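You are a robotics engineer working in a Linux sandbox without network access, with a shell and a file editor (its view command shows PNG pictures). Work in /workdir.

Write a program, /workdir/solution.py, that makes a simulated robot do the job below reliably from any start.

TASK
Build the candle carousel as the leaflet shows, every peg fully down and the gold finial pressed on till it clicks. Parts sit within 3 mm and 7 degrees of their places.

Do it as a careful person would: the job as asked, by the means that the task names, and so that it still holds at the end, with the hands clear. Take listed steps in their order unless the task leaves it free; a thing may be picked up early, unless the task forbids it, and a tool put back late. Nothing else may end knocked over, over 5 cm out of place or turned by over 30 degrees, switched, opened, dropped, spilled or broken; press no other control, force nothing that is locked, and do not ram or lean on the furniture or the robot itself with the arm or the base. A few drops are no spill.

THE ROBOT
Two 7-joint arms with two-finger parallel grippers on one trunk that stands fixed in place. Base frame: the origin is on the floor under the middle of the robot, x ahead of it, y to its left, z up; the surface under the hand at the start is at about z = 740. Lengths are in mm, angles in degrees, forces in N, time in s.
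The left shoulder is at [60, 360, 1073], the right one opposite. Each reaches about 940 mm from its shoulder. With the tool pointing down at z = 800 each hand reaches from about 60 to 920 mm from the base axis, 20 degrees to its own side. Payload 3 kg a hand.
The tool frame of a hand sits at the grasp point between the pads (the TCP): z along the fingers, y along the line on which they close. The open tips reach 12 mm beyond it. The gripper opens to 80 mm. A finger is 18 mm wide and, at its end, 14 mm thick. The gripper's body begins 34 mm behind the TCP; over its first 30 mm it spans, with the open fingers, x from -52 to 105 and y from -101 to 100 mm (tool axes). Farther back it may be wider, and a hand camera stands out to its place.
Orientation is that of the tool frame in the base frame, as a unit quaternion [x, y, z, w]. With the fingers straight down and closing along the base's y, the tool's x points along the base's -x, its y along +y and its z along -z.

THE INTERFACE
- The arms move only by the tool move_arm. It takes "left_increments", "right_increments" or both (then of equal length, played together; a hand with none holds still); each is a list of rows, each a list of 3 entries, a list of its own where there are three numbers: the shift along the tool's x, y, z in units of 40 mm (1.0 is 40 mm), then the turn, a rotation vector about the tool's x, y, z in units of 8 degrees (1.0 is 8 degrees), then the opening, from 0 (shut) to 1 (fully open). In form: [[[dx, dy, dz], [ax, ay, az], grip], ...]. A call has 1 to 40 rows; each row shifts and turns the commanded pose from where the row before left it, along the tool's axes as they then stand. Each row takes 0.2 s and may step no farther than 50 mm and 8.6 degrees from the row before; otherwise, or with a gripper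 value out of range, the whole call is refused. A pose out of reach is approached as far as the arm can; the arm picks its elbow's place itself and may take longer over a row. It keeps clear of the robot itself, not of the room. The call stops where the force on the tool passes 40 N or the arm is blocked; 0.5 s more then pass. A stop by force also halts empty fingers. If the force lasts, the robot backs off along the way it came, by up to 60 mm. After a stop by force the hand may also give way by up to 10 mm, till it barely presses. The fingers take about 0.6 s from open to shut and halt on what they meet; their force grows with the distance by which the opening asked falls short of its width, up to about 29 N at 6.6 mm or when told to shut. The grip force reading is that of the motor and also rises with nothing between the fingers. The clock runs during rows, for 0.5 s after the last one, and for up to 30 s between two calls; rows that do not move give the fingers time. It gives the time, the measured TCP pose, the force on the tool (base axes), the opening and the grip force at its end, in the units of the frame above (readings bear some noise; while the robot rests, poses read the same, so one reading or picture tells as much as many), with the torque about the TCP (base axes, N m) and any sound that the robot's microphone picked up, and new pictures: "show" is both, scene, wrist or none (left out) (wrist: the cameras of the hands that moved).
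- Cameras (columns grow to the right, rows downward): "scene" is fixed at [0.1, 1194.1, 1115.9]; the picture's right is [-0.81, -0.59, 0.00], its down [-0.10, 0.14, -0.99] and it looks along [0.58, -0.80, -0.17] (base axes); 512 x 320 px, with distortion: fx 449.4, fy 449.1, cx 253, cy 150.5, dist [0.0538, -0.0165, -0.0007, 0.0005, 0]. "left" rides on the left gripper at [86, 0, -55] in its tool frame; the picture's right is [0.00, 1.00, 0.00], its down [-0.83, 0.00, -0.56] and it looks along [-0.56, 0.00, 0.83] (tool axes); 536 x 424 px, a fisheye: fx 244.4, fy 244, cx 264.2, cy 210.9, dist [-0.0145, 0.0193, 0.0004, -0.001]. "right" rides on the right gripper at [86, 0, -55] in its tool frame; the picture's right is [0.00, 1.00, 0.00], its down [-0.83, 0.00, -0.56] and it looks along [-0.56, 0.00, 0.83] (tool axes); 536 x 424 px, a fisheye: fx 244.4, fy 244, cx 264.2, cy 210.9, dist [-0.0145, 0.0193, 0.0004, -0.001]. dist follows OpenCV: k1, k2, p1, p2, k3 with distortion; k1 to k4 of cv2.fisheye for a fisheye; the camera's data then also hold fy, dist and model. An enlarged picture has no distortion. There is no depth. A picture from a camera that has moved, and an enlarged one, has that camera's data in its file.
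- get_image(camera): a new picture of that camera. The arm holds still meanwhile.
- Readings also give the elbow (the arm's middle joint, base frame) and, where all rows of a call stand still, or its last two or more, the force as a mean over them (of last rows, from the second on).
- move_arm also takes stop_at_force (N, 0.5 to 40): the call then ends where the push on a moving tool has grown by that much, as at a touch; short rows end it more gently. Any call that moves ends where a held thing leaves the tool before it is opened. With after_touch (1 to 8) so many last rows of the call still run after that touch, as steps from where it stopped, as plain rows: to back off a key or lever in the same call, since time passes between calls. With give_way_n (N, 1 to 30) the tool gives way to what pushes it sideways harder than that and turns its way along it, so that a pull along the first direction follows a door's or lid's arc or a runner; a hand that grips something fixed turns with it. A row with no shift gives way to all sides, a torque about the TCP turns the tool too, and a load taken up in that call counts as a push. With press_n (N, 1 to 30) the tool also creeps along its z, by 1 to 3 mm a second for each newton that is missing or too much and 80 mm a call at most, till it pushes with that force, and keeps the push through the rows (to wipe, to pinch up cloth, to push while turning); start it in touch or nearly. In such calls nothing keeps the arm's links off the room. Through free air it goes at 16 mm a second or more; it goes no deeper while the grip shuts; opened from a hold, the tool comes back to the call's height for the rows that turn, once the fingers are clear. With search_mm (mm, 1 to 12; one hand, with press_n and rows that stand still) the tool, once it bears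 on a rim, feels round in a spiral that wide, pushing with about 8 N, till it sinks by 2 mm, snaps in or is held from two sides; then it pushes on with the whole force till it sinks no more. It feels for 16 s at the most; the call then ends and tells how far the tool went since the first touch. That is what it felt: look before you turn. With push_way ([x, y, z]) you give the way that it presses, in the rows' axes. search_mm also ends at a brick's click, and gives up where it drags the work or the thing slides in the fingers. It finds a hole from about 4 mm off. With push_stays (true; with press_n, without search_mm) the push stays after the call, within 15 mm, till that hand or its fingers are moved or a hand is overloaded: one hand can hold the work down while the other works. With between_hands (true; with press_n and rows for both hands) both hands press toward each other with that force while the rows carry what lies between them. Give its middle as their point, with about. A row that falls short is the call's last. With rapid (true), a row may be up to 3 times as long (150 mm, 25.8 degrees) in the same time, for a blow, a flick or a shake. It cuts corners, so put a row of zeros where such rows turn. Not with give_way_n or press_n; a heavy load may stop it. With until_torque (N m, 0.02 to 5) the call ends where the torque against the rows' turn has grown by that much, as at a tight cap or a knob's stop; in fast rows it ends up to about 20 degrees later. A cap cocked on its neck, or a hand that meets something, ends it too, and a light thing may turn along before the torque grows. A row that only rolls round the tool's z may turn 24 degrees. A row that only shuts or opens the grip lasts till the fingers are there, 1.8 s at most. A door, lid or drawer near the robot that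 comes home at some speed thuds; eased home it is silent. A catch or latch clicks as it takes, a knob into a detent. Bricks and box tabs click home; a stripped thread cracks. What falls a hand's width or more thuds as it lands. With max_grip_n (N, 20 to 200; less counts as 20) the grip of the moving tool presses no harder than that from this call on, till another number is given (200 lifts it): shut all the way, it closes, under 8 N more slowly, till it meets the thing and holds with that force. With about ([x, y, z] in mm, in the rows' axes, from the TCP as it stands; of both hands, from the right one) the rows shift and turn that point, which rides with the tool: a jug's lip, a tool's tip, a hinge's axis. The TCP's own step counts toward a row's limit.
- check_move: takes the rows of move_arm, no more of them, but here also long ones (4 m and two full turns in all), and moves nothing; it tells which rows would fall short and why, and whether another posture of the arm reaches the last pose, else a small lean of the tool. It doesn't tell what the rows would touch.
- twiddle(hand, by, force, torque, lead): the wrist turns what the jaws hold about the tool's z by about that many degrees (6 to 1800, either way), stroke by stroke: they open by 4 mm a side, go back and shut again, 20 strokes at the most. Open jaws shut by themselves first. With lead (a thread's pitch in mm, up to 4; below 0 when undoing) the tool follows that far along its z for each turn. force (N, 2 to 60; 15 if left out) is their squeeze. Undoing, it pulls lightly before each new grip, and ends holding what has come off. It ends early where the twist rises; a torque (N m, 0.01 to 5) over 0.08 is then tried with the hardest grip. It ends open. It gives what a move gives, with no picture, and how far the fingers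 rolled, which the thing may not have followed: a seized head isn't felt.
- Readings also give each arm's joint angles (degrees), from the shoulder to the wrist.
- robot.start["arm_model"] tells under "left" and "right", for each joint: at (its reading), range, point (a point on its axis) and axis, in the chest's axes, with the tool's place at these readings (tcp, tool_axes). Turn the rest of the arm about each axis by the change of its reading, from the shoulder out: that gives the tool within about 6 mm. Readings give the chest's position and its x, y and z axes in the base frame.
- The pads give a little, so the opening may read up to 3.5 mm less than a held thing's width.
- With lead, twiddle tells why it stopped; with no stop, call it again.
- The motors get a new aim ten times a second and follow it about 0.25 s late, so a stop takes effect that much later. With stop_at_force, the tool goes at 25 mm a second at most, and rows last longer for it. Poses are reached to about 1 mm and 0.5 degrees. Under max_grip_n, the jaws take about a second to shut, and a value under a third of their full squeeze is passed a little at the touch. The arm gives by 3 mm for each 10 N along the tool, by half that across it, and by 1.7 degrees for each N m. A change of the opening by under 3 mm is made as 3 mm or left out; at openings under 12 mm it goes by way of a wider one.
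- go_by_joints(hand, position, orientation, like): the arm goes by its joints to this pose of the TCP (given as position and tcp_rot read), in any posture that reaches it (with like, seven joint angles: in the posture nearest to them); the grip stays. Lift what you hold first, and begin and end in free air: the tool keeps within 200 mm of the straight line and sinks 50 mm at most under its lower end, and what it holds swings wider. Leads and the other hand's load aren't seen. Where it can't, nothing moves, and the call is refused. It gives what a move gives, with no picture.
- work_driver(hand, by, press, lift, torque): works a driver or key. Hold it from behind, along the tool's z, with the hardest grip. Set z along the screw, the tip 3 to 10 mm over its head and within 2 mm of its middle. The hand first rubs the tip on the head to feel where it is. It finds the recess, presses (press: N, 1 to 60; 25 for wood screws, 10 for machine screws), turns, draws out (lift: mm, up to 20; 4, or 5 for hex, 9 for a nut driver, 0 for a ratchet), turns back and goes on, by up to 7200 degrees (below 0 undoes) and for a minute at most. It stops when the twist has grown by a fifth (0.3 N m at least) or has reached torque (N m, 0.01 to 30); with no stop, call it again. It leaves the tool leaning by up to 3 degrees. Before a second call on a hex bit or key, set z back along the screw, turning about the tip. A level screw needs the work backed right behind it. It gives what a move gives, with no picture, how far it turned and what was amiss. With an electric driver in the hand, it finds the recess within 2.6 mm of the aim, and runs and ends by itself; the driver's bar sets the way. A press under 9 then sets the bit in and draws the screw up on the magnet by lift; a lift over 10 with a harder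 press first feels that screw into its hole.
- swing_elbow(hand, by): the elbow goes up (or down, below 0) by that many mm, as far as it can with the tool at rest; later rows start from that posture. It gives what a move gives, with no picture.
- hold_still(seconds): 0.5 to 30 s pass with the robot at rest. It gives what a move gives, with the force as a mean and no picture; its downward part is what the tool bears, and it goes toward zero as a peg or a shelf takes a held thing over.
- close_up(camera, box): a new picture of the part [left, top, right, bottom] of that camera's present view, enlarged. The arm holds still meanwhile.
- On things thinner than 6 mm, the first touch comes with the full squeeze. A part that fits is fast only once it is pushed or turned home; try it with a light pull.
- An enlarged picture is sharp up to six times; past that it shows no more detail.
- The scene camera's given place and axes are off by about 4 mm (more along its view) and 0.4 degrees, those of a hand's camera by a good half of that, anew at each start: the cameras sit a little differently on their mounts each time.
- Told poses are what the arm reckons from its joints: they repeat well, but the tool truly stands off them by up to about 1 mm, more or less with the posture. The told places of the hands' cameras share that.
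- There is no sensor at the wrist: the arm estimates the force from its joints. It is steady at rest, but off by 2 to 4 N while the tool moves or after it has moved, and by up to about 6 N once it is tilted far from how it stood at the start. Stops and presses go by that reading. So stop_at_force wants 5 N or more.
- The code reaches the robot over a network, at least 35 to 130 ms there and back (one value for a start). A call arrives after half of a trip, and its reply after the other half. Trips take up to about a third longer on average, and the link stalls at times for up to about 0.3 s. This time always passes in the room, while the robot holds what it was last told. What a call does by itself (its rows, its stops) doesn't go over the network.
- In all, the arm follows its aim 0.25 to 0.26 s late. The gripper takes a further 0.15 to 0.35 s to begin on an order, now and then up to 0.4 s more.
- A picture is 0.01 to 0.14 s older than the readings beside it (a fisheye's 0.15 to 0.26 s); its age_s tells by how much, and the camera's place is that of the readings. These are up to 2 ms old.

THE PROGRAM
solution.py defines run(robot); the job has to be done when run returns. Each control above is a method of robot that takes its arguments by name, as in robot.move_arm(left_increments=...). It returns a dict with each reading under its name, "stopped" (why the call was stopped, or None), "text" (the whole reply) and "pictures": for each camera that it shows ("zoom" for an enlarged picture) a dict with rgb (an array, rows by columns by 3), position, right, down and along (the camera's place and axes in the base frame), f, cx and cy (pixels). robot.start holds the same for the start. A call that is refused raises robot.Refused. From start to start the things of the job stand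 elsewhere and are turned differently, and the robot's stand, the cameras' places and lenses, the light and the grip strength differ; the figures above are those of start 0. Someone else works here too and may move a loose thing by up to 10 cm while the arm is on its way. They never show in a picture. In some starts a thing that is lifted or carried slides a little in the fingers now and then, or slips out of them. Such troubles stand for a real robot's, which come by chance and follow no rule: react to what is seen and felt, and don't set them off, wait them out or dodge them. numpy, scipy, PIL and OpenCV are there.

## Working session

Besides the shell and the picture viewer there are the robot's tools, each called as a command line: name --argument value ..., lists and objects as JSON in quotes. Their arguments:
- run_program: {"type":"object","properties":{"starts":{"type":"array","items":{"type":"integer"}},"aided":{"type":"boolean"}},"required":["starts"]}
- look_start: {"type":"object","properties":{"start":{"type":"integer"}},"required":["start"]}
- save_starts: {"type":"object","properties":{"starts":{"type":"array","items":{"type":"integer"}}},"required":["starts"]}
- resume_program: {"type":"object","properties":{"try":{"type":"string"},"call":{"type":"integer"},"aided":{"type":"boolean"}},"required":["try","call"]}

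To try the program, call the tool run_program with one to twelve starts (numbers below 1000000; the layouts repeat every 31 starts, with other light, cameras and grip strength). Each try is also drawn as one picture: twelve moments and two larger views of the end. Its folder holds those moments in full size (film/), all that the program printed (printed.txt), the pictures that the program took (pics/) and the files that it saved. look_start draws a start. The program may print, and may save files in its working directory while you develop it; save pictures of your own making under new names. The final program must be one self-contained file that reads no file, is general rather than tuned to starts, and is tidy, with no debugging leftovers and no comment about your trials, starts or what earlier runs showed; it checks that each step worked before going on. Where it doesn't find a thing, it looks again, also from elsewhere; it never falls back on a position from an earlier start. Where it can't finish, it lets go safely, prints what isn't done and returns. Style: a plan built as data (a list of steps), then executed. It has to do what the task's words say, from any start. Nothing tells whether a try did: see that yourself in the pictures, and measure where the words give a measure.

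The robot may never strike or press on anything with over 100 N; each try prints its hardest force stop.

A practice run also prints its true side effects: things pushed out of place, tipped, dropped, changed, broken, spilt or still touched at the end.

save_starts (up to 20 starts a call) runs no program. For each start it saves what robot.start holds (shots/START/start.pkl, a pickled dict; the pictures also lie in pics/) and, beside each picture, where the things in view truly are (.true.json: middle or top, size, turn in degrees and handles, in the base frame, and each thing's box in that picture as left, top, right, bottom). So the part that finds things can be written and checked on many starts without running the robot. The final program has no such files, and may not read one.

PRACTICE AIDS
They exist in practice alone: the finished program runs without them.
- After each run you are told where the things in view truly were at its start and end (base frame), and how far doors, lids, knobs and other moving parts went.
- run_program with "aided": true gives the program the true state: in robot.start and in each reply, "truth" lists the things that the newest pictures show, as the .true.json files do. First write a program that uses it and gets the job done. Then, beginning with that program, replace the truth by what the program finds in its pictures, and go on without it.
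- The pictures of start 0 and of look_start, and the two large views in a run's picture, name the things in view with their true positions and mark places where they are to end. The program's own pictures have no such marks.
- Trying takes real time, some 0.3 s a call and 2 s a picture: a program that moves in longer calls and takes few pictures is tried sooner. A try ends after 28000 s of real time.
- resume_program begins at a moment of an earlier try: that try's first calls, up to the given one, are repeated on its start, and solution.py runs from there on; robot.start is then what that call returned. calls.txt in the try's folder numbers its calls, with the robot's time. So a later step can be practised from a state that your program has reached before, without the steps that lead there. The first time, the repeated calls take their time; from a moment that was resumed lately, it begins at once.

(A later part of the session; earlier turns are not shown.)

```bash
cd /workdir && wc -l src/* && cat src/h_scene.py
```

```text
   113 src/a_geometry.py
   166 src/b_shapes.py
    78 src/c_parts.py
   245 src/d_vision.py
    42 src/e_hand.py
   223 src/f_arm.py
    71 src/g_kinds.py
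   276 src/h_scene.py
   144 src/i_grips.py
   324 src/j_plan.py
   152 src/k_work.py
   532 src/l_build.py
  2366 total


# ---------------------------------------------------------------- what is where

CORNER, CELLS = np.array([250, -900]), np.array([1000, 1800])


@dataclass(eq=False)
class Thing:
    kind: Kind
    T: np.ndarray
    state: str = 'loose'    # or 'held', 'built' or 'lost'
    base: 'Thing' = None    # what it has been set into
    layings: int = 0        # how often it has been laid down for a new grip
    offers: int = 0         # how often it has been held out to the other hand since then
    misses: int = 0         # how often it did not go in

    @property
    def middle(self):
        return carry(self.T, self.kind.shape.middle)

    @property
    def points(self):
        return carry(self.T, self.kind.points)

    @property
    def root(self):
        return self.base.root if self.base else self

    def rests_on(self, other):
        return self is other or (self.base is not None and self.base.rests_on(other))

    @property
    def racked(self):
        return self.kind is VANE and self.T[2, 2] > 0.99

    def lies_on(self, tray):
        return tray.kind in TRAYS and self.kind in PARTS and (np.abs(carry(inv(tray.T), self.middle)) < (150, 130, 99)).all()


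def beyond(tray, points):
    """Those of the points that are not over a tray."""
    return points[(np.abs(carry(inv(tray.T), points))[..., :2] > (153, 133)).any(-1)]


def joined(things, T):
    """The things as one shape, in the axes of T."""
    shape = Shape()
    for thing in things:
        shape.include(thing.kind.shape, inv(T) @ thing.T)
    return shape


def cells(points):
    """The points' places in a map of the table, one cell to the millimetre."""
    return tuple(np.moveaxis(np.clip(points[..., :2] - CORNER, 0, CELLS - 1).astype(int), -1, 0))


def disc(radius):
    return cv2.getStructuringElement(cv2.MORPH_ELLIPSE, (2 * int(radius) + 1,) * 2)


def relief(things):
    """The map of the height of whatever is uppermost."""
    heights = np.full(CELLS, TABLE, np.float32)
    for thing in things:
        points = thing.points
        np.maximum.at(heights, cells(points), points[:, 2])
    return cv2.morphologyEx(heights, cv2.MORPH_CLOSE, np.ones((7, 7), np.uint8))


def solids_of(things, near, within=120):
    close = [t for t in things if norm((t.middle - near)[:2]) < t.kind.radius + within]
    return np.concatenate([NOTHING] + [place_planes(t.T, t.kind.shape.solids) for t in close])


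def surfaced(kind, T, eye, others):
    """The pose, brought toward the eye if it is sunk into the table or a tray."""
    points, floor = carry(T, kind.points), TABLE + 3 * Thing(kind, T).racked
    for tray in others:
        if tray.kind in TRAYS and kind not in FITTINGS:
            floor = floor + 8 * (np.abs(carry(inv(tray.T), points)[:, :2]) < (146, 126)).all(1)
    way = eye - points.mean(0)
    return pose(at=way / max(way[2], 0.5 * norm(way)) * max(0, (floor - 1 - points[:, 2]).max())) @ T


def refine(kind, T, views, others, spread, slack):
    """How well the pictures bear out the best pose near T, and that pose."""
    solids = solids_of(others, carry(T, kind.shape.middle))
    T = polish(kind.shape, T, views, spread * 0.7 ** np.arange(1 + np.log(0.75 / spread) // np.log(0.7)), slack, solids)
    T = fit(kind.shape, T, views, (1.0, 0.6), np.array(slack) / 3, solids)
    shown = max(view.visible(carry(T, kind.points[::9]), solids).mean() for view in views)
    return rate(kind.shape, T[None], views, 0.8, solids, 300)[0] * min(1, shown / 0.6) * (1 - 0.2 * (T[2, 2] < -0.4)), T


def distinct(kind, poses, count):
    """The first so many of the poses that differ from each other."""
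    chosen, marks = [], kind.points[::len(kind.points) // 8] * ((1, 1, 1) if kind.fold else (0, 0, 1))
    for T in poses:
        if all(norm(carry(T, marks) - carry(other, marks), axis=1).mean() > 2 * kind.pitch for other in chosen):
            chosen.append(T)
        if len(chosen) == count:
            break
    return chosen


class Scene:
    """The table and the things that have been found on it."""

    def __init__(self):
        self.things, self.table = [], np.ones(CELLS, np.uint8)
        self.ghosts = []    # finds that a closer look did not bear out

    def all(self, *kinds, state=None):
        return [t for t in self.things if t.kind in kinds and state in (None, t.state)]

    def but(self, *things):
        return [t for t in self.things if t not in things and t.state in ('loose', 'built')]

    def built_on(self, thing):
        """The thing and all that is built on it."""
        return [t for t in self.but() if t.rests_on(thing)]

    def carried_by(self, thing):
        """The thing and all that goes with it when it is slid."""
        return [t for t in self.but() if t.rests_on(thing) or t.lies_on(thing)]

    def beside(self, things):
        """The other loose parts that may be in the way of a hand at the things, the nearest first."""
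        tree = cKDTree(np.vstack([t.points[:, :2] for t in things]))
        gaps = {t: tree.query(t.points[:, :2])[0].min() for t in self.all(*PARTS, state='loose') if t not in things}
        return sorted((t for t in gaps if gaps[t] < 80), key=gaps.get)

    def front(self):
        return min(t.points[:, 0].min() for t in self.all(*TRAYS))

    def move(self, thing, T):
        """Gives a thing a new pose; what is built on it goes along."""
        change = T @ inv(thing.T)
        for other in self.things:
            if other.rests_on(thing):
                other.T = change @ other.T

    def forget(self, things):
        self.things = [t for t in self.things if t not in things]

    def find_table(self, views):
        """Marks the table's top: the outline round its blue."""
        points = np.dstack([*(np.indices(CELLS // 2) * 2 + CORNER[:, None, None] + 1), np.full(CELLS // 2, TABLE)])
        blue = sum(view.look_up(view.paint, BLUE, points) * view.holds(view.project(points)) for view in views)
        blue = cv2.morphologyEx(cv2.morphologyEx(np.uint8(blue > 0.6), cv2.MORPH_OPEN, disc(4)), cv2.MORPH_CLOSE, disc(20))
        _, labels, stats, _ = cv2.connectedComponentsWithStats(blue)
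        large = np.uint8((stats[labels, 4] > 0.2 * stats[1:, 4].max()) & (labels > 0))
        self.table = cv2.fillConvexPoly(self.table * 0, 2 * cv2.convexHull(cv2.findNonZero(large)), 1)

    def guesses(self, kind, views, things):
        """The resting poses of a kind that the pictures bear out best."""
        spots = np.mgrid[0:CELLS[0]:kind.pitch, 0:CELLS[1]:kind.pitch].reshape(2, -1).T + CORNER
        spots = spots[cv2.dilate(self.table, disc(8))[cells(spots)] > 0]
        floor = relief([t for t in things if (t.kind in FITTINGS or t.base) and kind not in FITTINGS])[cells(spots)]
        spots = np.column_stack([spots, floor])[floor < TABLE + 40]
        likely = np.zeros(len(spots), bool)
        for height in np.unique(carry(kind.resting, kind.key[:3])[:, 2].round()):
            keys = spots + height * UP
            for view in views:
                paint = view.look_up(view.paint, kind.key[3], keys + prism(ring(8, 5), 0, 0)[:5, None]).max(0)
                keep = view.holds(view.project(keys)) & (paint > 0.5) & ~likely
                for thing in things:
                    keep[keep] = ~hidden(keys[keep] + 6 * UP, view.eye, place_planes(thing.T, thing.kind.shape.solids))
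                likely |= keep
        spots, found = spots[likely], []
        block = np.unique(spots[:, :2] // (40 * kind.pitch), axis=0, return_inverse=True)[1]
        for i in np.unique(block):
            group = spots[block == i]
            group = group[np.argsort(norm(group - group.mean(0), axis=1))]
            for rest in kind.resting:
                poses = pose(at=group) @ rest
                score = rate(kind.shape, poses, views, 0.6 * kind.pitch, count=60) * (1 - 0.2 * (rest[2, 2] < -0.4))
                found.append((score.max(), poses[score.argmax()].copy()))
        return [T for _, T in sorted(found, key=lambda pair: -pair[0])]

    def is_taken(self, kind, T):
        """Whether the pose is off the table, runs into something or is that of a thing that is known already."""
        others = [t for t in self.but() if (t.kind in FITTINGS) == (kind in FITTINGS) or t.kind is LEAFLET]
        solids, points = solids_of(others, carry(T, kind.shape.middle), kind.radius), carry(T, kind.shape.skin[::7, :3])
        gap = depths(solids, points).min(0, initial=99)
        twins = [t for t in others + self.ghosts if t.kind is kind and norm(t.middle - points.mean(0)) < 40]
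        return ((gap < 2).mean() > 0.3 or (gap < -3).mean() > 0.04 or self.table[cells(points)].mean() < 0.45
                or any((cKDTree(t.points[:, :2]).query(points[:, :2])[0] < 3).mean() > 0.7 for t in twins))

    def accept(self, kind, poses, views, spread, slack, least):
        """Refines the poses and keeps the best as things."""
        rated = [refine(kind, T, views, self.but(), spread, slack) for T in poses]
        for score, T in sorted(rated, key=lambda pair: -pair[0]):
            T = surfaced(kind, T, np.mean([view.eye for view in views], 0), self.but())
            if not self.is_taken(kind, T): LOG.append((kind.name, score, T, len(self.all(kind)) < kind.count and score > least))  #DEV
            if score > least and len(self.all(kind)) < kind.count and not self.is_taken(kind, T):
                self.things.append(Thing(kind, T))

    def correct(self, thing, poses, views, least=0.2):
        """Moves a tray or the plinth to the best fit near some poses; tells whether the pictures bear that out."""
        group = self.built_on(thing)
        kind = replace(thing.kind, shape=joined(group, thing.T))
        score, T = max((refine(kind, T, views, self.but(*group), 3, FLAT) for T in poses), key=lambda pair: pair[0])
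        LOG.append((thing.kind.name, score, T, 'correct'))  #DEV
        if score > least:
            likes = T @ round_about(thing.kind.fold)
            self.move(thing, likes[apart(likes, thing.T)[1].argmin()])
        return score > least

    def follow(self, thing, views):
        """Checks that a tray or the plinth is still in its place, and finds it again if it is not."""
        if not self.correct(thing, [thing.T], views, 0.3):
            guesses = self.guesses(thing.kind, views, self.but(*self.built_on(thing)))
            self.correct(thing, distinct(thing.kind, guesses[:400], 12), views, 0.3)

    def locate_base(self, base, views):
        """Corrects the pose of a base, with the help of what is built on it; gives it as it leans, or None if it is gone."""
        group, spins = self.built_on(base), base.kind in PARTS
        whole = base.kind is HUB and len(self.all(VANE, state='built')) == VANE.count
        firm, lean = [t for t in group if whole or t.kind is not VANE], 1.5 if spins else 0.2
        for again in (spins, False):
            shape, solids = joined(firm, base.T), solids_of(self.but(*firm), base.middle)
            score, T = locate(shape, base.T, views, solids, (2, 2, 0.7, lean, lean, 3), (5, 5, 0.7, lean, lean, 8))
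            if not again:
                break
            shape, solids = joined(group, base.T), solids_of(self.but(*group), base.middle)
            half = 180 if len(group) > 1 and len(views) > 1 else 180 // base.kind.fold
            turns = np.arange(-half, half, 5)
            scores = [rate(shape, P[None], views, 1.2, solids, 1500)[0] for P in T @ turn('z', turns)]
            best = turns[np.argmax(scores * (1 - np.abs(turns) / 1500))]
            LOG.append((base.kind.name, best, shift(*100 * np.array([max(scores), scores[half // 5], np.median(scores)])), 'sweep'))  #DEV
            if abs(best) <= 5:
                break
            self.move(base, base.T @ turn('z', wrap(heading(T) - heading(base.T)) + best))
        LOG.append((base.kind.name, score, pose(at=(T - base.T)[:3, 3]) @ pose((T @ inv(base.T))[:3, :3]), 'base'))  #DEV
        if score < 0.17:
            return None
        if spins:
            self.move(base.root, pose(at=(T - base.T)[:3, 3] * (1, 1, 0)) @ base.root.T)
        self.move(base, pose(at=T[:3, 3]) @ turn('z', heading(T)))
        return T

    def review(self, thing, views):
        """Corrects a thing's pose from close pictures; tells whether it is there."""
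        kind, others = thing.kind, self.but(thing)
        score, thing.T = refine(kind, thing.T, views, others, 2, FREE)
        LOG.append((kind.name, score, thing.T, 'review'))  #DEV
        if score < 0.45 or (kind is VANE and not thing.racked):
            guesses = self.guesses(kind, views, others)
            guesses = [T for T in guesses if norm((carry(T, kind.shape.middle) - thing.middle)[:2]) < 32]
            rated = [refine(kind, T, views, others, kind.pitch, FREE) for T in distinct(kind, guesses, 10)]
            score, thing.T = max(rated + [(score, thing.T)], key=lambda pair: pair[0])
            LOG.append((kind.name, score, thing.T, 'again'))  #DEV
        solids, poses, rated = solids_of(others, thing.middle), [thing.T], []
        if kind is VANE:
            poses.append(refine(kind, thing.T @ OVER, views, others, 1.5, FREE)[1])
        for T in [fit(kind.shape, T, views, (1, 0.6, 0.4, 0.3), FREE, solids) for T in poses]:
            lifted = surfaced(kind, T, views[-1].eye, others)
            rated.append((rate(kind.shape, T[None], views, 0.5, solids, 600)[0] - 0.01 * apart(T, lifted)[0], lifted))
        thing.T = max(rated, key=lambda pair: pair[0])[1]
        if len(rated) > 1 and not thing.racked: LOG.append((kind.name, rated[1][0] - rated[0][0], thing.T, 'over?'))  #DEV
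        return score > 0.38

    def search(self, kind, views, least=None):
        """Adds the things of a kind that are still missing and that the pictures show; tells if all are known."""
        if len(self.all(kind)) == kind.count:
            return True
        tray, holders, enough = HOLDERS.get(kind, (None, (), 0))
        self.accept(kind, [t.T @ holder for t in self.all(tray) for holder in holders], views, 1.5, FLAT, enough)
        missing = kind.count - len(self.all(kind))
        if missing:
            guesses = (T for T in self.guesses(kind, views, self.but())[:400] if not self.is_taken(kind, T))
            self.accept(kind, distinct(kind, guesses, 8 + 8 * missing), views, kind.pitch, kind.slack, least or kind.least)
        return len(self.all(kind)) == kind.count
LOG=[]  #DEV
```

```bash
cd /workdir && cat src/k_work.py
```

```text
# ---------------------------------------------------------------- getting about and finding things

HIGH = 1090    # a height at which a hand and its load clear everything


class Surveyor:
    """The two arms as they move over the table and look at it."""

    def __init__(self, robot):
        self.scene, self.arms = Scene(), [Arm(robot, 'left'), Arm(robot, 'right')]
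        self.troubles = 0    # how often something has gone wrong; each time it looks from somewhere else

    def other(self, arm):
        return self.arms[arm is self.arms[0]]

    def holder(self):
        return next((arm for arm in self.arms if arm.load), None)

    def route(self, arm, start, end):
        """Stops that lead up from a pose, across over everything, and down to another; a part is carried low."""
        line, room, points = np.concatenate([[start], arm.line(start, end, 20)]), Room(self.scene.but()), arm.points()
        levels = line[:, 2, 3] + [room.rise(T, points) + 20 for T in line]
        levels[[0, -1]] = np.maximum(levels, line[:, 2, 3])[[0, -1]]
        if arm.load:
            levels = maximum_filter1d(levels, 5)
            line[:, 2, 3] = np.minimum(np.maximum.accumulate(levels), np.maximum.accumulate(levels[::-1])[::-1])
        else:
            line = line[[0, -1]]
            line[:, 2, 3] = levels.max()
        line = arm.drawn_in(line)
        return line[0], *line, line[-1], end, end, end, end

    def unwind(self, arm, T):
        """Goes up and then by the joints, in a plain posture, to high over a pose."""
        arm.go(arm.drawn_in(raised(arm.aim, max(0, HIGH - arm.aim[2, 3]))))
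        over = arm.drawn_in(raised(T, max(0, HIGH - T[2, 3])))
        if not arm.swing_to(over):
            arm.go(arm.home)
            arm.swing_to(arm.home) or arm.lift_elbow() and arm.swing_to(arm.home)
            arm.swing_to(over)

    def fly(self, arm, T):
        """Takes the hand to a pose, over everything."""
        if arm.wound_up() or not arm.reaches(*self.route(arm, arm.aim, T)):
            self.unwind(arm, T)
            if not arm.reaches(*self.route(arm, arm.aim, T)):
                raise Trouble(f'the {arm.side} hand cannot reach its place')
        if not arm.go(*self.route(arm, arm.aim, T)):
            raise Trouble(f'the {arm.side} hand did not get to its place')

    def park(self, arm):
        if apart(arm.aim, arm.home)[0] > 20:
            self.fly(arm, arm.home)

    def travel(self, arm, T):
        """Takes the hand to a pose, by the short way if it is near and there is room."""
        distance, turning = apart(arm.aim, T)
        if distance < 60 and turning < 10 and Room(self.scene.but()).rise(arm.line(arm.aim, T, 10), arm.points(), 2) < 0:
            if arm.go(T, T, T, T, pace=30):
                return
        self.park(self.other(arm))
        self.fly(arm, T)

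    def look(self, arm, T, region):
        """Two close pictures of a region: from beside a pose, then from the pose or as near above it as there is room."""
        room = Room(self.scene.but())
        asides = pose(at=np.outer((1, -1), 38 * unit(across(T[:3, 1], UP)))) @ T
        rises = np.array([max(0, room.rise(arm.line(P, T, 10), arm.points(), 3) + 4, room.rise(P, arm.points(), 3) + 4)
                          for P in asides])
        side = np.argmin(rises / 20 + np.minimum(arm.strain(asides), 9))
        self.travel(arm, arm.drawn_in(raised(asides[side], rises[side])))
        views = [arm.close_view(region)]
        T = raised(T, max(0, room.rise(T, arm.points(), 3) + 4))
        over = raised(T, arm.aim[2, 3] - T[2, 3])
        if not arm.go(*[over] * int(rises[side] > 0), T, T, T, T, pace=30):
            raise Trouble(f'the {arm.side} hand did not get to its place')
        return views + [arm.close_view(region)]

    def sheets(self, centre, half, attempt=0, count=2):
        """Sharp pictures of the square of table round a point; each attempt takes them from other places."""
        arm, views = self.holder() or self.arms[int(centre[1] < 0)], []
        centre = np.array([*centre[:2], TABLE + 8])
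        for side in (1, -1)[:count]:
            aside = carry(turn('z', 50 * attempt), (0, 100 * side * arm.sign, 0))
            self.travel(arm, arm.station(centre + aside, 390))
            views.append(arm.sheet(centre, half))
        return views

    def overview(self, attempt):
        """Finds the table, the trays, the plinth and the leaflet from high above."""
        views = []
        for arm in self.arms:
            station = arm.station(np.array([700 - 50 * attempt, (250 + 40 * attempt) * arm.sign, TABLE]), 460)
            arm.go(raised(arm.aim, max(0, HIGH - arm.aim[2, 3])), station)
            if arm.mount is MOUNT:
                arm.calibrate()
            views.append(mosaic(arm.view(), [], np.array([700, 270 * arm.sign, TABLE + 8]), 540, 1.5))
        self.scene.find_table(views)
        return all([self.scene.search(kind, views, 0.15) for kind in FITTINGS])

    def survey_tray(self, board, tray):
        """Finds a tray's exact pose and the parts that belong on it; gives the pictures."""
        views, board.kind = self.sheets(board.T[:3, 3], 250), tray
        self.scene.correct(board, product(board.T, FLIPS), views)
        for kind in PARTS:
            if (kind in LEFT_PARTS) == (tray is LEFT_TRAY):
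                self.scene.search(kind, views)
        return [view.bare() for view in views]

    def survey(self):
        """Finds everything on the table."""
        scene = self.scene
        any(self.overview(attempt) and all(arm.mount is not MOUNT for arm in self.arms) for attempt in range(3))
        boards = sorted(scene.all(*TRAYS), key=lambda t: t.T[1, 3])
        if len(boards) < 2 or not scene.all(PLINTH):
            raise Trouble('the trays and the plinth were not found')
        scene.table[:max(0, int(scene.front()) - 80 - CORNER[0])] = 0
        sheets = [self.survey_tray(board, tray) for board, tray in zip(boards, (RIGHT_TRAY, LEFT_TRAY))]
        (plinth,) = scene.all(PLINTH)
        sheets.append(self.sheets(plinth.T[:3, 3], 150, count=1))
        scene.correct(plinth, product(plinth.T, round_about(12)[:4]), sheets[-1])
        for kind in PARTS:
            if not any(scene.search(kind, [view.bare() for view in views]) for views in sheets):
                self.look_for(kind)

    def scan(self, centre, attempt):
        """Looks over the table round a point, for things that have gone from there and for things that are missing."""
        scene, views = self.scene, self.sheets(centre, 250, attempt)
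        for thing in scene.all(*TRAYS, PLINTH):
            if norm((thing.middle - centre)[:2]) < 200:
                scene.follow(thing, views)
        near = [t for t in scene.all(*PARTS, state='loose') if np.abs(t.middle - centre)[:2].max() < 220]
        scene.forget([t for t in near if refine(t.kind, t.T, views, scene.but(t), 1.5, FREE)[0] < 0.3])
        for kind in PARTS:
            scene.search(kind, views)

    def look_for(self, kind):
        """Looks for the missing things of a kind: where they were lost, then all over the table; tells if all are known."""
        scene, lost = self.scene, self.scene.all(kind, state='lost')
        scene.forget(lost)
        trays = [t.middle for t in sorted(scene.all(*TRAYS), key=lambda t: t.T[1, 3])]
        places = [t.middle for t in lost] + trays[::-1 if kind in LEFT_PARTS else 1]
        plinth = scene.all(PLINTH)[0].middle
        places += [plinth * (0, 1, 1) + (trays[0][0] - 40, y, 0) for y in (0, 520, -520)]
        for attempt, centre in enumerate(places[:1] * len(lost) + places):
            if len(scene.all(kind)) < kind.count:
                self.scan(centre, attempt + self.troubles + 1)
        if len(scene.all(kind)) < kind.count:
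            scene.ghosts.clear()
        return len(scene.all(kind)) == kind.count
```

```bash
cd /workdir && cat src/l_build.py
```

```text
# ---------------------------------------------------------------- building

def plinth_move(scene, arms):
    """The slide that takes the plinth to where both arms reach all round it, clear of everything else."""
    (plinth,) = scene.all(PLINTH)
    free = cv2.distanceTransform(np.uint8(Room(scene.but(plinth)).maps[1] < TABLE + 1), cv2.DIST_L2, 5)
    on_table = cv2.distanceTransform(scene.table, cv2.DIST_L2, 5)
    moves = np.mgrid[-170:41:5, -150:151:5, 0:1].reshape(3, -1).T
    track = plinth.T[:3, 3] + moves[:, None] * np.linspace(0, 1, 12)[:, None]
    ends = track[:, -1]
    stretch = np.max([norm((ends - arm.shoulder)[:, :2], axis=1) for arm in arms], 0) - 720
    cost = np.maximum(stretch, 0) + 0.1 * norm(moves, axis=1) + 0.3 * np.maximum(125 - free[cells(ends)], 0)
    for thing in scene.all(HUB, FINIAL, VANE):
        cost += 0.3 * np.maximum(150 + 35 * (not thing.racked) - cKDTree(thing.points[:, :2]).query(ends[:, :2])[0], 0)
    cost[free[cells(track)].min(1) < min(102, free[cells(plinth.T[:3, 3])])] = np.inf
    cost[(on_table[cells(ends)] < 97) | (ends[:, 0] < scene.front() + 95)] = np.inf
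    cost[norm(moves, axis=1) == 0] -= 12
    return pose(at=moves[cost.argmin()] * np.isfinite(cost.min()))


def is_about(reading, width, leeway):
    """Whether the fingers' reading tells of a thing of that width between them."""
    return max(width - 3, 0.7) < reading < width + leeway


def is_in(step, T, seat):
    """Whether a part at T is in the seat, if not yet fully down."""
    off, fold = (T - seat)[:3, 3], step.kind.fold
    twist = abs(wrap(heading(T) - heading(seat), 360 / fold)) if fold and norm(step.seats[0, :2, 3]) else 0
    return norm(off[:2]) < 4 and -4 < off[2] < min(step.depth, 12) - 3 and angle(T[:3, 2], UP) < 14 and twist < 12


def miss(arm, words):
    """The trouble that the part in a hand could not be set in; every second time, the grip on it is to be changed."""
    arm.load.misses += 1
    arm.hold['firm'] &= bool(arm.load.misses % 2)
    return Trouble(words)


# Where to try for a hole: along the camera's line of sight, which is the least sure, and across it.
PECKS = np.array([(0, 0), (-1.3, 0), (1.3, 0), (-2.6, 0), (2.6, 0), (0, 1.2), (0, -1.2), (-3.9, 0), (3.9, 0)])
# The ways in which a part may slide and pivot between the pads.
SLIPS = product(shift([-5, 0, 5]), shift(z=[-10, -5, 0, 5]), turn('y', np.arange(-70, 71, 10)))


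class Workshop(Surveyor):
    """The two arms as they take the parts and set them in."""

    def __init__(self, robot):
        super().__init__(robot)
        self.wanted = SAME    # the seat that the part in the hand is meant for
        self.places = {}      # where each tray stood before it was slid
        self.refused = robot.Refused

    # Sliding and turning

    def shove(self, thing, move, handle):
        """Slides or turns a thing where it stands, by a handle, and leaves it level."""
        scene, grips, ways = self.scene, grips_of(handle.kind), []
        tools = (handle.T @ likenesses(handle.kind))[None] @ grips['tool'][:, None]
        before, after, around = Room(scene.but(handle)), Room(scene.but(*scene.carried_by(thing))), Room(scene.but())
        for arm in self.arms:
            cost = after.cost(arm, move @ tools, grips, before.cost(arm, tools, grips, grips['cost'][:, None], around))
            best = np.unravel_index(cost.argmin(), cost.shape)
            ways.append((cost[best], arm, grips[best[0]], tools[best]))
        cost, arm, grip, tool = min(ways, key=lambda way: way[0])
        if not np.isfinite(cost):
            raise Trouble(f'there is no way to take hold of the {handle.kind.name}')
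        arm.opening, arm.trying, start = grip['opening'] + 2, tool, thing.T
        if (seen := scene.locate_base(thing, self.look(arm, raised(tool, 45), round_of(tool[:3, 3], 65)))) is None:
            self.scan(thing.middle, self.troubles)
            raise Trouble(f'the {thing.kind.name} is not where it was')
        tool, goal = seen @ inv(start) @ tool, thing.T @ inv(start) @ move @ start
        if not self.close_on(arm, tool, grip['width'], 3):
            raise Trouble(f'the fingers missed the {handle.kind.name}')
        start = arm.aim
        arm.go(*[goal @ inv(seen) @ start] * 3, pace=8)
        change = arm.aim @ inv(start) @ seen @ inv(thing.T)
        for other in scene.carried_by(thing):
            other.T = change @ other.T
        arm.fingers(grip['opening'] + 2)
        arm.go(arm.aim @ shift(z=-APPROACH), *[raised(arm.aim @ shift(z=-APPROACH), 25)] * 4, pace=12)
        T = scene.locate_base(thing, [arm.zoom(round_of((change @ tool)[:3, 3], 65))])
        if T is None or np.greater(apart(thing.T, goal), (10, 2.5 if thing.kind in PARTS else 10)).any():
            raise Trouble(f'the {thing.kind.name} did not follow the hand')

    def rake(self, thing):
        """Draws a thing that is too far off toward the robot with the fingertips; tells if there was a way."""
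        arm = min(self.arms, key=lambda arm: norm(thing.middle - arm.shoulder))
        way = norm(thing.middle - arm.shoulder) > 870 and Planner(self.scene, self.arms, step_of(thing)).raking(arm, thing)
        if way:
            (tool, slide), arm.opening = way, 0
            self.travel(arm, raised(tool, 15))
            arm.lower(tool[2, 3] - 30, 6)
            start = arm.aim
            arm.go(*[start] * 5, *[slide @ start] * 3, pace=4, press_n=7, push_way=(-start[2, :3]).tolist())
            thing.T = pose(at=across((arm.told() - start)[:3, 3], UP)) @ thing.T
            arm.failures.append(tool)
            arm.go(arm.aim @ shift(z=-40), pace=6)
        return bool(way)

    def draw_near(self):
        """Slides the plinth by a cup to a good place."""
        (plinth,), move = self.scene.all(PLINTH), plinth_move(self.scene, self.arms)
        if norm(move[:3, 3]) > 10:
            self.shove(plinth, move, plinth)

    def slide_back(self):
        """Slides the trays back to where they stood."""
        for tray, T in self.places.items():
            if apart(tray.T, T)[0] > 33:
                self.shove(tray, T @ inv(tray.T), tray)

    def look_over(self, base):
        """Two pictures of the whole carousel from above, and the pose of a base on it, as it leans."""
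        arm = self.arms[self.troubles % 2]
        points = np.vstack([t.points[::20] for t in self.scene.carried_by(base.root)])
        arm.opening = 80
        views = self.look(arm, arm.station(base.root.T[:3, 3] + 130 * UP, 210), points)
        if self.scene.locate_base(base.root, views) is None or (T := self.scene.locate_base(base, views)) is None:
            self.scan(base.middle, self.troubles)
            raise Trouble(f'the {base.kind.name} is not where it was')
        return views, T

    def true_up(self, kind):
        """Turns a base that spins freely to the heading that the leaflet shows, and levels it."""
        (base,) = self.scene.all(kind)
        lean = angle(self.look_over(base)[1][:3, 2], UP)
        off = wrap(heading(seats_of(self.scene, step_of(base))[0]) - heading(base.T), 360 / kind.fold)
        LOG.append((kind.name, off, SAME, f'heading lean {lean:.1f}'))  #DEV
        if abs(off) > 2 or lean > 1.2:
            self.shove(base, spin(off * UP, base.T[:3, 3]), (self.scene.all(FINIAL, state='built') or [base])[0])

    # Taking

    def fetch(self, step, things, aside=False, lenient=False):
        """Takes up one of the things after a close look, or slides their tray to that end; tells if there was a way."""
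        scene, grasp, seen = self.scene, None, []
        for _ in range(8):
            planner, (tray,) = Planner(scene, self.arms, step, lenient), scene.all(RIGHT_TRAY)
            last, grasp = grasp, planner.choose(things, grasp, aside)
            if grasp is None:
                if (move := planner.tray_move(tray, things)) is not None:
                    self.places.setdefault(tray, tray.T)
                    self.shove(tray, move, tray)
                    return True
                thing = next((t for t in things if seen.count(t) < 2), None)
                if thing is None:
                    break
                arm = self.arms[int(thing.middle[1] < 0)]
                arm.opening, hover = 80, arm.station(thing.middle, 190)
            else:
                arm, thing, self.wanted = grasp.arm, grasp.thing, grasp.seat
                same = last and last.thing is thing and last.arm is arm and apart(last.tool, grasp.tool)[1] < 35
                if same or seen.count(thing) > 1:
                    self.take(grasp)
                    return True
                arm.opening, hover = grasp.grip['opening'] + 10, raised(grasp.tool @ shift(z=-APPROACH), 25)
                arm.trying = grasp.tool
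            seen.append(thing)
            if not scene.review(thing, self.look(arm, hover, round_of(thing.points[::20], 10))):
                thing.state = 'lost'
                scene.ghosts.append(thing)
                raise Trouble(f'a {step.kind.name} is not where it was')
            for seat in free_seats(scene, step):
                if is_in(step, thing.T, seat):
                    self.finish(arm, step, thing, seat)
                    return True
        return False

    def close_on(self, arm, tool, width, leeway):
        """Brings the fingers in along their line and shuts them; tells whether they hold something that wide."""
        near, opening = tool @ shift(z=-APPROACH), arm.opening
        over = raised(near, max(arm.aim[2, 3] - near[2, 3], 0))
        self.travel(arm, over)
        arm.go(near, near, pace=24)
        any(arm.go(tool, tool, pace=3, stop_at_force=8) for _ in range(2))
        if apart(arm.told(), tool)[0] < 2.5:
            arm.fingers(0)
            if is_about(arm.width(), width, leeway):
                return True
            arm.fingers(opening)
        arm.go(near, over, pace=12)
        return False

    def take(self, grasp):
        arm, thing, hold = grasp.arm, grasp.thing, grasp.grip.copy()
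        arm.opening, arm.trying = hold['opening'], grasp.tool
        if not self.close_on(arm, grasp.tool, hold['width'], hold['opening'] - hold['width'] - 5):
            raise Trouble(f'the fingers missed a {thing.kind.name}')
        off = shift(*(inv(grasp.tool) @ arm.told())[:3, 3] * (1, 0, 1))
        hold['tool'], hold['held'] = hold['tool'] @ off, hold['held'] @ off
        arm.load, arm.hold, arm.heard, thing.state = thing, hold, '', 'held'
        arm.go(raised(arm.aim, 16), pace=6)
        arm.go(*[raised(arm.aim, 30)] * 2, pace=24)
        self.check_grip(arm, arm.close_view(), doubt=thing.kind is VANE and hold['firm'] and not thing.racked)

    def check_grip(self, arm, view, solids=NOTHING, doubt=False):
        """Sees how the part sits in the fingers, and tells if it shows well; a grip that is amiss is no longer firm."""
        hold, shape = arm.hold, arm.load.kind.shape
        solids, view = place_planes(inv(view.tool), solids), view.within(view.tool)
        points = carry(inv(hold['held']), arm.load.kind.points[::9])
        if view.visible(points, solids).sum() < 0.55 * view.visible(points, NOTHING).sum():
            return False
        slack, wide = (0.2, 0.1, 0.3, 2, 2, 2), (1.5, 0.1, 3, 2, 8, 2) if hold['firm'] else (3, 0.5, 3, 10, 10, 10)

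        def near(guess):
            return locate(shape, inv(guess), [view], solids, slack, wide, guess[:3, 3])
        guesses = [hold['held']] + [hold['tool']] * bool(apart(hold['held'], hold['tool'])[1] > 4)
        score, T = max(map(near, guesses), key=lambda pair: pair[0])
        if doubt and (over := near(inv(T @ OVER)))[0] > score + 0.03:
            score, T = over
        if score < 0.42:
            again = near(max(hold['held'] @ SLIPS, key=lambda guess: rate(shape, inv(guess)[None], [view], 2, solids)[0]))
            score, T = again if again[0] > score + 0.06 + apart(again[1], T)[1] / 700 else (score, T)
        LOG.append((arm.load.kind.name, score, hold['held'] @ T, f'grip w{arm.width()}'))  #DEV
        if score > 0.2:
            hold['tool'] = hold['held'] = inv(T)
        hold['firm'] &= score > 0.2 and abs(arm.width() + 0.5 - hold['width']) < 2.2
        arm.load.T = arm.told() @ inv(hold['held'])
        return score > 0.3

    # Changing the grip

    def lay_down(self, arm, T):
        """Lets go of the part on the table."""
        if T is None:
            T = Planner(self.scene, self.arms, step_of(arm.load)).laying(arm, anyhow=True)
        if T is None:
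            raise Trouble(f'there is no room to lay down a {arm.load.kind.name}')
        tool = arm.trying = T @ arm.hold['held']
        self.travel(arm, raised(tool, 15))
        arm.lower(tool[2, 3], 8, 4)
        thing, arm.load = arm.load, None
        thing.state, thing.T, thing.layings, thing.offers = 'loose', T, thing.layings + 1, 0
        arm.failures.append(tool)
        arm.fingers(min(arm.hold['opening'] + 4, 80))
        arm.go(arm.aim @ shift(z=-APPROACH), pace=8)

    def see_load(self, arm, slips, solids=NOTHING, flips=()):
        """How well the other hand's camera shows the part that a hand holds, and the pose in which it shows."""
        kind, tool, held = arm.load.kind, arm.told(), arm.hold['held']
        guesses = tool @ inv(held @ slips)
        views = [self.other(arm).zoom(round_of(carry(guesses, kind.points[::40]), 5))]
        solids = np.concatenate([solids, place_planes(tool, hand_shape(round(arm.width())).solids)])
        best = max(guesses, key=lambda T: rate(kind.shape, T[None], views, 2, solids)[0])
        rated = [locate(kind.shape, T, views, solids, (1, 1, 1, 1.5, 1.5, 1.5), (2, 2, 2, 3, 3, 3))
                 for T in [tool @ inv(held), best] + [best @ flip for flip in flips]]
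        score, T = rated[np.argmax([score - doubt for (score, _), doubt in zip(rated, (0, 0.01, 0.06))])]
        LOG.append((kind.name, score, inv(held) @ inv(T) @ tool, f'meeting {np.array([r[0] for r in rated])}'))  #DEV
        return score, T

    def see_offer(self, giver, grip, slips):
        """Sees how the part is held out; gives the other hand's pose for a grip on it."""
        score, T = self.see_load(giver, slips, flips=[OVER] * (giver.load.kind is VANE))
        if score > 0.25:
            giver.hold['tool'] = giver.hold['held'] = inv(T) @ giver.told()
        taking = giver.told() @ inv(giver.hold['held']) @ grip['held']
        moved = np.greater(apart(taking, self.other(giver).trying), (15, 15)).any()
        if moved or elbow_room(giver.hold, grip['held'][None], grip['opening']) < 0.55:
            giver.hold['firm'] = False
            raise Trouble(f'the {giver.load.kind.name} has shifted in the fingers')
        return taking

    def hand_over(self, giver, meeting, grip):
        """Passes the part to the other hand."""
        taker, thing = self.other(giver), giver.load
        giver.trying, taker.trying = meeting, meeting @ inv(giver.hold['held']) @ grip['held']
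        thing.offers, taker.opening = thing.offers + 1, grip['opening']
        self.travel(giver, meeting)
        self.fly(taker, taker.drawn_in(taker.trying @ shift(z=-130)))
        tool = self.see_offer(giver, grip, SLIPS)
        try:
            taker.go(*[tool @ shift(z=-35)] * 3, pace=24)
            tool = self.see_offer(giver, grip, SAME[None])
            taker.go(*[tool @ shift(z=-APPROACH)] * 2)
            any(taker.go(tool, tool, pace=3, stop_at_force=8) for _ in range(2))
            if apart(taker.told(), tool)[0] < 2.5:
                taker.fingers(0)
            if not is_about(taker.width(), grip['width'], 3):
                taker.fingers(grip['opening'])
                raise Trouble(f'the {taker.side} hand did not get hold of the {thing.kind.name}')
            giver.load, taker.load, taker.hold, taker.heard = None, thing, grip.copy(), ''
            giver.fingers(giver.hold['opening'])
        finally:
            leaver = giver if taker.load else taker
            leaver.go(leaver.aim @ shift(z=-30), pace=10)
            leaver.go(leaver.drawn_in(leaver.aim @ shift(z=-100)))
        self.check_grip(taker, taker.close_view(), doubt=thing.kind is VANE and grip['firm'])

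    # Setting in

    def sight(self, arm, step, own, views, touching=False):
        """Where pictures of the part over its base show a seat (own is that seat in the base's axes)."""
        scene, (base,), held = self.scene, self.scene.all(step.base), arm.hold['held'].copy()
        self.check_grip(arm, views[-1], solids_of(scene.but(), base.middle))
        if not arm.hold['firm'] or np.greater(apart(held, arm.hold['held']), (6, 8)).any():
            raise Trouble(f'the {step.kind.name} has shifted in the fingers')
        for view in views:
            view.hand = np.concatenate([view.hand, place_planes(view.tool @ inv(arm.hold['held']), step.kind.shape.solids)])
        if (T := scene.locate_base(base, views)) is None:
            self.scan(base.middle, self.troubles)
            raise miss(arm, f'the {base.kind.name} is not where it was')
        mouth = carry(T @ own, step.mouth)
        gap, ray = (carry(arm.load.T, step.tip) - mouth)[2], unit(mouth - views[-1].eye)
        if touching and abs(gap) < 6:
            mouth += ray * gap * ray[2] / (ray[2] ** 2 + 0.09)
        seat = pose(at=mouth - step.mouth) @ turn('z', heading(T @ own))
        if touching: LOG.append((step.kind.name, gap, pose(at=mouth - carry(arm.load.T, step.tip)) @ pose(at=(0, 0, 0)), f'touch ray {unit(ray).round(2)}'))  #DEV
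        tool = seat @ arm.hold['held']
        if np.greater(apart(tool, arm.trying), (4, 4)).any():
            if np.isinf(Room(scene.but(), True).cost(arm, tool[None, None], arm.hold[None], 0)).any():
                raise Trouble(f'there is no room for the hand over the {base.kind.name}')
        return seat

    def has_tipped(self, arm, solids):
        """Whether the other hand's camera shows the part askew."""
        other = self.other(arm)
        self.fly(other, shift(y=-60 * other.sign) @ other.home @ turn('z', 60 * other.sign))
        score, T = self.see_load(arm, turn('y', np.arange(-40, 41, 5)), solids)
        return score > 0.2 and angle(T[:3, 2], UP) > 11

    def feel_in(self, arm, step, own):
        """Lowers the part gently into its seat; each time that it meets a rim, it looks how far it is off."""
        scene, (base,), kind = self.scene, self.scene.all(step.base), step.kind
        touch, tried = [], [np.zeros(3)]
        for peck in range(len(PECKS)):
            around = round_of(carry(base.T @ own, step.mouth), 28)
            if touch and peck % 3:
                seat = self.sight(arm, step, own, touch, touching=True)
                height = (arm.load.T - seat)[2, 3] + 5
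            else:
                if peck:
                    arm.go(raised(arm.aim, 20), pace=12)
                views = self.look(arm, raised(base.T @ own, step.depth + step.gap) @ arm.hold['held'], around)
                seat, height = self.sight(arm, step, own, views), step.depth + 8
            tool = seat @ arm.hold['held']
            way = unit(across((seat - tool @ MOUNT)[:3, 3], UP))
            axes = np.array([way, np.cross(UP, way)])
            starts = pose(at=PECKS @ axes + height * UP) @ tool
            start = starts[norm((starts[:, None, :3, 3] - tried) @ axes.T / (1, 0.55), axis=2).min(1).clip(0, 1).argmax()]
            top = max(start[2, 3], arm.aim[2, 3])
            arm.go(*[raised(T, top - T[2, 3]) for T in (arm.aim, start, start)], start, start, pace=12)
            height = arm.lower(tool[2, 3] - 2, 5) - tool[2, 3]
            if kind is not VANE and 5 < height < step.depth - 1.5:    # it has entered, but binds
                height = arm.lower(tool[2, 3] - 2, 12) - tool[2, 3]
            tried.append(arm.told()[:3, 3])
            LOG.append((kind.name, height, pose(at=(arm.told() - start)[:3, 3] * (1, 1, 0)), f'down {((start - tool)[:3, 3] @ way):.1f} {((start - tool)[:3, 3] @ np.cross(UP, way)):.1f} ' + arm.heard))  #DEV
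            if kind is not VANE and height < min(step.depth, 12) - 4.5:
                return
            touch = [arm.close_view(around)]
            if kind is VANE:    # it tips in the fingers so easily that the hand may sink although the tenon does not
                solids = solids_of(scene.but(), seat[:3, 3])
                if not self.check_grip(arm, touch[0], solids):
                    touch = []
                if angle(arm.load.T[:3, 2], UP) > 9 or (height < 5 and not touch and self.has_tipped(arm, solids)):
                    raise Trouble(f'the {kind.name} has tipped in the fingers')
                if height < 5:
                    return
        raise miss(arm, f'the {kind.name} did not go in')

    def look_at_seat(self, arm, thing, seat):
        """Sees how a part stands in its seat."""
        shape, solids = thing.kind.shape, solids_of(self.scene.but(thing), seat[:3, 3])
        views = [arm.zoom(round_of(thing.points[::20], 6))]
        score, thing.T = locate(shape, thing.T, views, solids, (0.7, 0.7, 2, 3, 3, 3), (1, 1, 4, 4, 4, 4), np.zeros(3))
        LOG.append((thing.kind.name, score, pose(at=(thing.T - seat)[:3, 3]) @ pose((thing.T @ inv(seat))[:3, :3]), 'seated'))  #DEV
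        if score < 0.2 or not is_in(step_of(thing), thing.T, seat):
            raise Trouble(f'the {thing.kind.name} does not show in its seat')

    def press(self, arm, step, thing):
        """Presses a part home with the end of a finger."""
        knob = carry(thing.T, step.knob)
        tools = pose(at=knob) @ product(tipped(0, -10, -20), round_about(24), DOWN, shift(0, 7, -12))
        cost = Room(self.scene.but(), True).cost(arm, raised(tools, 5)[None], np.zeros(1, GRIP), 0)[0]
        cost += apart(tools, arm.aim)[1] / 90 + angle(tools[:, :3, 2], -UP) / 5
        if not np.isfinite(cost.min()):
            raise Trouble(f'there is no room to press on the {step.kind.name}')
        tool = arm.trying = tools[cost.argmin()]
        arm.opening = 0
        self.travel(arm, raised(tool, 15))
        arm.go(*[raised(tool, 6)] * 2)
        force = 26 if step.clicks else 10
        height = arm.lower(tool[2, 3] - step.depth - force / 2, force) - tool[2, 3]
        LOG.append((step.kind.name, height, SAME, 'pressed ' + arm.heard))  #DEV
        arm.go(*[raised(tool, 25)] * 3, pace=12)

    def finish(self, arm, step, thing, seat):
        """Presses a part that is in its seat, till it has clicked or shows fully down."""
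        for presses in range(3):
            high, lean = (thing.T - seat)[2, 3], angle(thing.T[:3, 2], UP)
            play = 3 * step.sag + presses
            if 'snap' in arm.heard if step.clicks else high < 2.2 + 0.4 * play and lean < 5 + play:
                thing.state, thing.T, (thing.base,) = 'built', seat @ turn('y', step.sag), self.scene.all(step.base)
                return
            if presses < 2:
                self.press(arm, step, thing)
                if not step.clicks:
                    self.look_at_seat(arm, thing, seat)
        raise Trouble(f'the {step.kind.name} does not go fully down')

    def set_in(self, arm, step, seat):
        """Sets the part that is held into a seat, lets go and checks that it stays there."""
        thing, (base,), arm.trying = arm.load, self.scene.all(step.base), seat @ arm.hold['held']
        own = inv(base.T) @ seat
        try:
            self.feel_in(arm, step, own)
        except Trouble:
            arm.go(raised(arm.aim, 20), pace=5)
            raise
        seat = base.T @ own
        arm.load, thing.state, thing.T = None, 'loose', seat @ turn('y', step.sag)
        arm.fingers(min(arm.width() + 10, 80))
        arm.go(*[raised(arm.aim, 35)] * 4, pace=12)
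        self.look_at_seat(arm, thing, seat)
        self.finish(arm, step, thing, seat)

    # The steps

    def advance(self, step):
        """Does the next thing that a step needs."""
        scene, arm = self.scene, self.holder()
        if arm is None:
            if scene.all(step.kind, state='lost') or not scene.all(step.kind, state='loose'):
                self.look_for(step.kind)
            if not (things := scene.all(step.kind, state='loose')):
                self.troubles += 3    # a search of the whole table is not worth many more tries
                raise Trouble(f'a {step.kind.name} was not found')
            things = [t for t in things if norm((t.middle - scene.all(PLINTH)[0].middle)[:2]) < 100] or things
            if not (self.fetch(step, things) or any(map(self.rake, things))
                    or any(self.fetch(step_of(t), [t], aside=True) for t in scene.beside(things))
                    or self.fetch(step, things, lenient=True)):
                raise Trouble(f'there is no way to take a {step.kind.name}')
            return None
        if arm.load.kind is not step.kind:
            return self.put_away()
        planner = Planner(scene, self.arms, step)
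        if (seat := planner.seat_for(arm, self.wanted)) is not None:
            return self.set_in(arm, step, seat)
        if step.kind is not VANE and not arm.load.layings % 2 and (T := planner.laying(arm, final=True)) is not None:
            return self.lay_down(arm, T)
        if arm.load.offers < 4 and (way := planner.handover(arm)):
            return self.hand_over(arm, *way)
        return self.lay_down(arm, planner.laying(arm))

    def attempt(self, action, *arguments):
        """Does something; if it goes wrong, says so and has the arms avoid that pose. Tells whether it went well."""
        for arm in self.arms:
            arm.trying = None
        try:
            action(self, *arguments)
        except (Trouble, self.refused) as trouble:
            print(f'{trouble}.')
            LOG.append((str(trouble), 0, SAME, 'TROUBLE'))  #DEV
            self.troubles += 1
            for arm in self.arms:
                arm.failures += [arm.trying] * (arm.trying is not None)
            return False
        return True

    def missing(self, step):
        return step.kind.count - len(self.scene.all(step.kind, state='built'))

    def build(self, step):
        """Works at a step of the leaflet till it is done or has gone wrong too often."""
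        limit = self.troubles + 8 + step.kind.count
        for _ in range(12 + 8 * step.kind.count):
            if self.missing(step) and self.troubles < limit:
                self.attempt(Workshop.advance, step)
        if self.missing(step):
            raise Trouble(f'{self.missing(step)} x {step.kind.name} could not be set in')

    def inspect(self):
        """Looks the carousel over; a part that does not show in its seat is looked at closely and set in anew."""
        scene, (hub,) = self.scene, self.scene.all(HUB)
        views, leaning = self.look_over(hub)
        for thing in scene.all(CANDLE, FINIAL, VANE, state='built'):
            solids, slack = solids_of(scene.but(thing), thing.middle), (1, 1, 1, 2, 2, 2)
            seat = leaning @ inv(hub.T) @ thing.T if thing.base is hub else thing.T
            score, T = locate(thing.kind.shape, seat, views, solids, slack, slack, np.zeros(3))
            shown = views[-1].visible(thing.points[::9], solids).mean()
            LOG.append((thing.kind.name, score, inv(seat) @ T, f'inspect {shown:.2f}'))  #DEV
            if shown > 0.6 and (score < 0.17 or (thing.kind is VANE and not is_in(step_of(thing), T, seat))):
                thing.state, thing.base = 'loose', None
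        for step in STEPS:
            self.build(step)

    def put_away(self):
        """Lays down what a hand still holds."""
        if arm := self.holder():
            self.lay_down(arm, Planner(self.scene, self.arms, step_of(arm.load)).laying(arm))

    def withdraw(self):
        for arm in self.arms:
            self.park(arm)


# ---------------------------------------------------------------- the plan

@dataclass
class Task:
    words: str
    action: object
    arguments: tuple = ()
    tries: int = 3
    basic: bool = False      # what follows builds on it
    tidying: bool = False    # it is done even if the building has had to stop


def make_plan():
    plan = [Task('find the parts', Workshop.survey, tries=1, basic=True),
            Task('bring the plinth within reach', Workshop.draw_near)]
    for step in STEPS:
        plan.append(Task(f'set in {step.kind.count} x {step.kind.name}', Workshop.build, (step,), tries=1, basic=True))
        if step.base is TURNTABLE:
            plan.append(Task('turn the snowmen toward the candles', Workshop.true_up, (TURNTABLE,)))
    return plan + [Task('look the carousel over', Workshop.inspect),
                   Task('turn the vanes as the leaflet shows', Workshop.true_up, (HUB,)),
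                   Task('lay down what is still held', Workshop.put_away, tidying=True),
                   Task('slide the trays back', Workshop.slide_back, tidying=True),
                   Task('take the hands away', Workshop.withdraw, tidying=True)]


def run(robot):
    work, undone = Workshop(robot), []
    for task in make_plan():
        skipped = any(earlier.basic for earlier in undone) and not task.tidying
        if skipped or not any(work.attempt(task.action, *task.arguments) for _ in range(task.tries)):
            undone.append(task)
    print('Not done: ' + '; '.join(task.words for task in undone) + '.' if undone else 'The carousel is built.')
```

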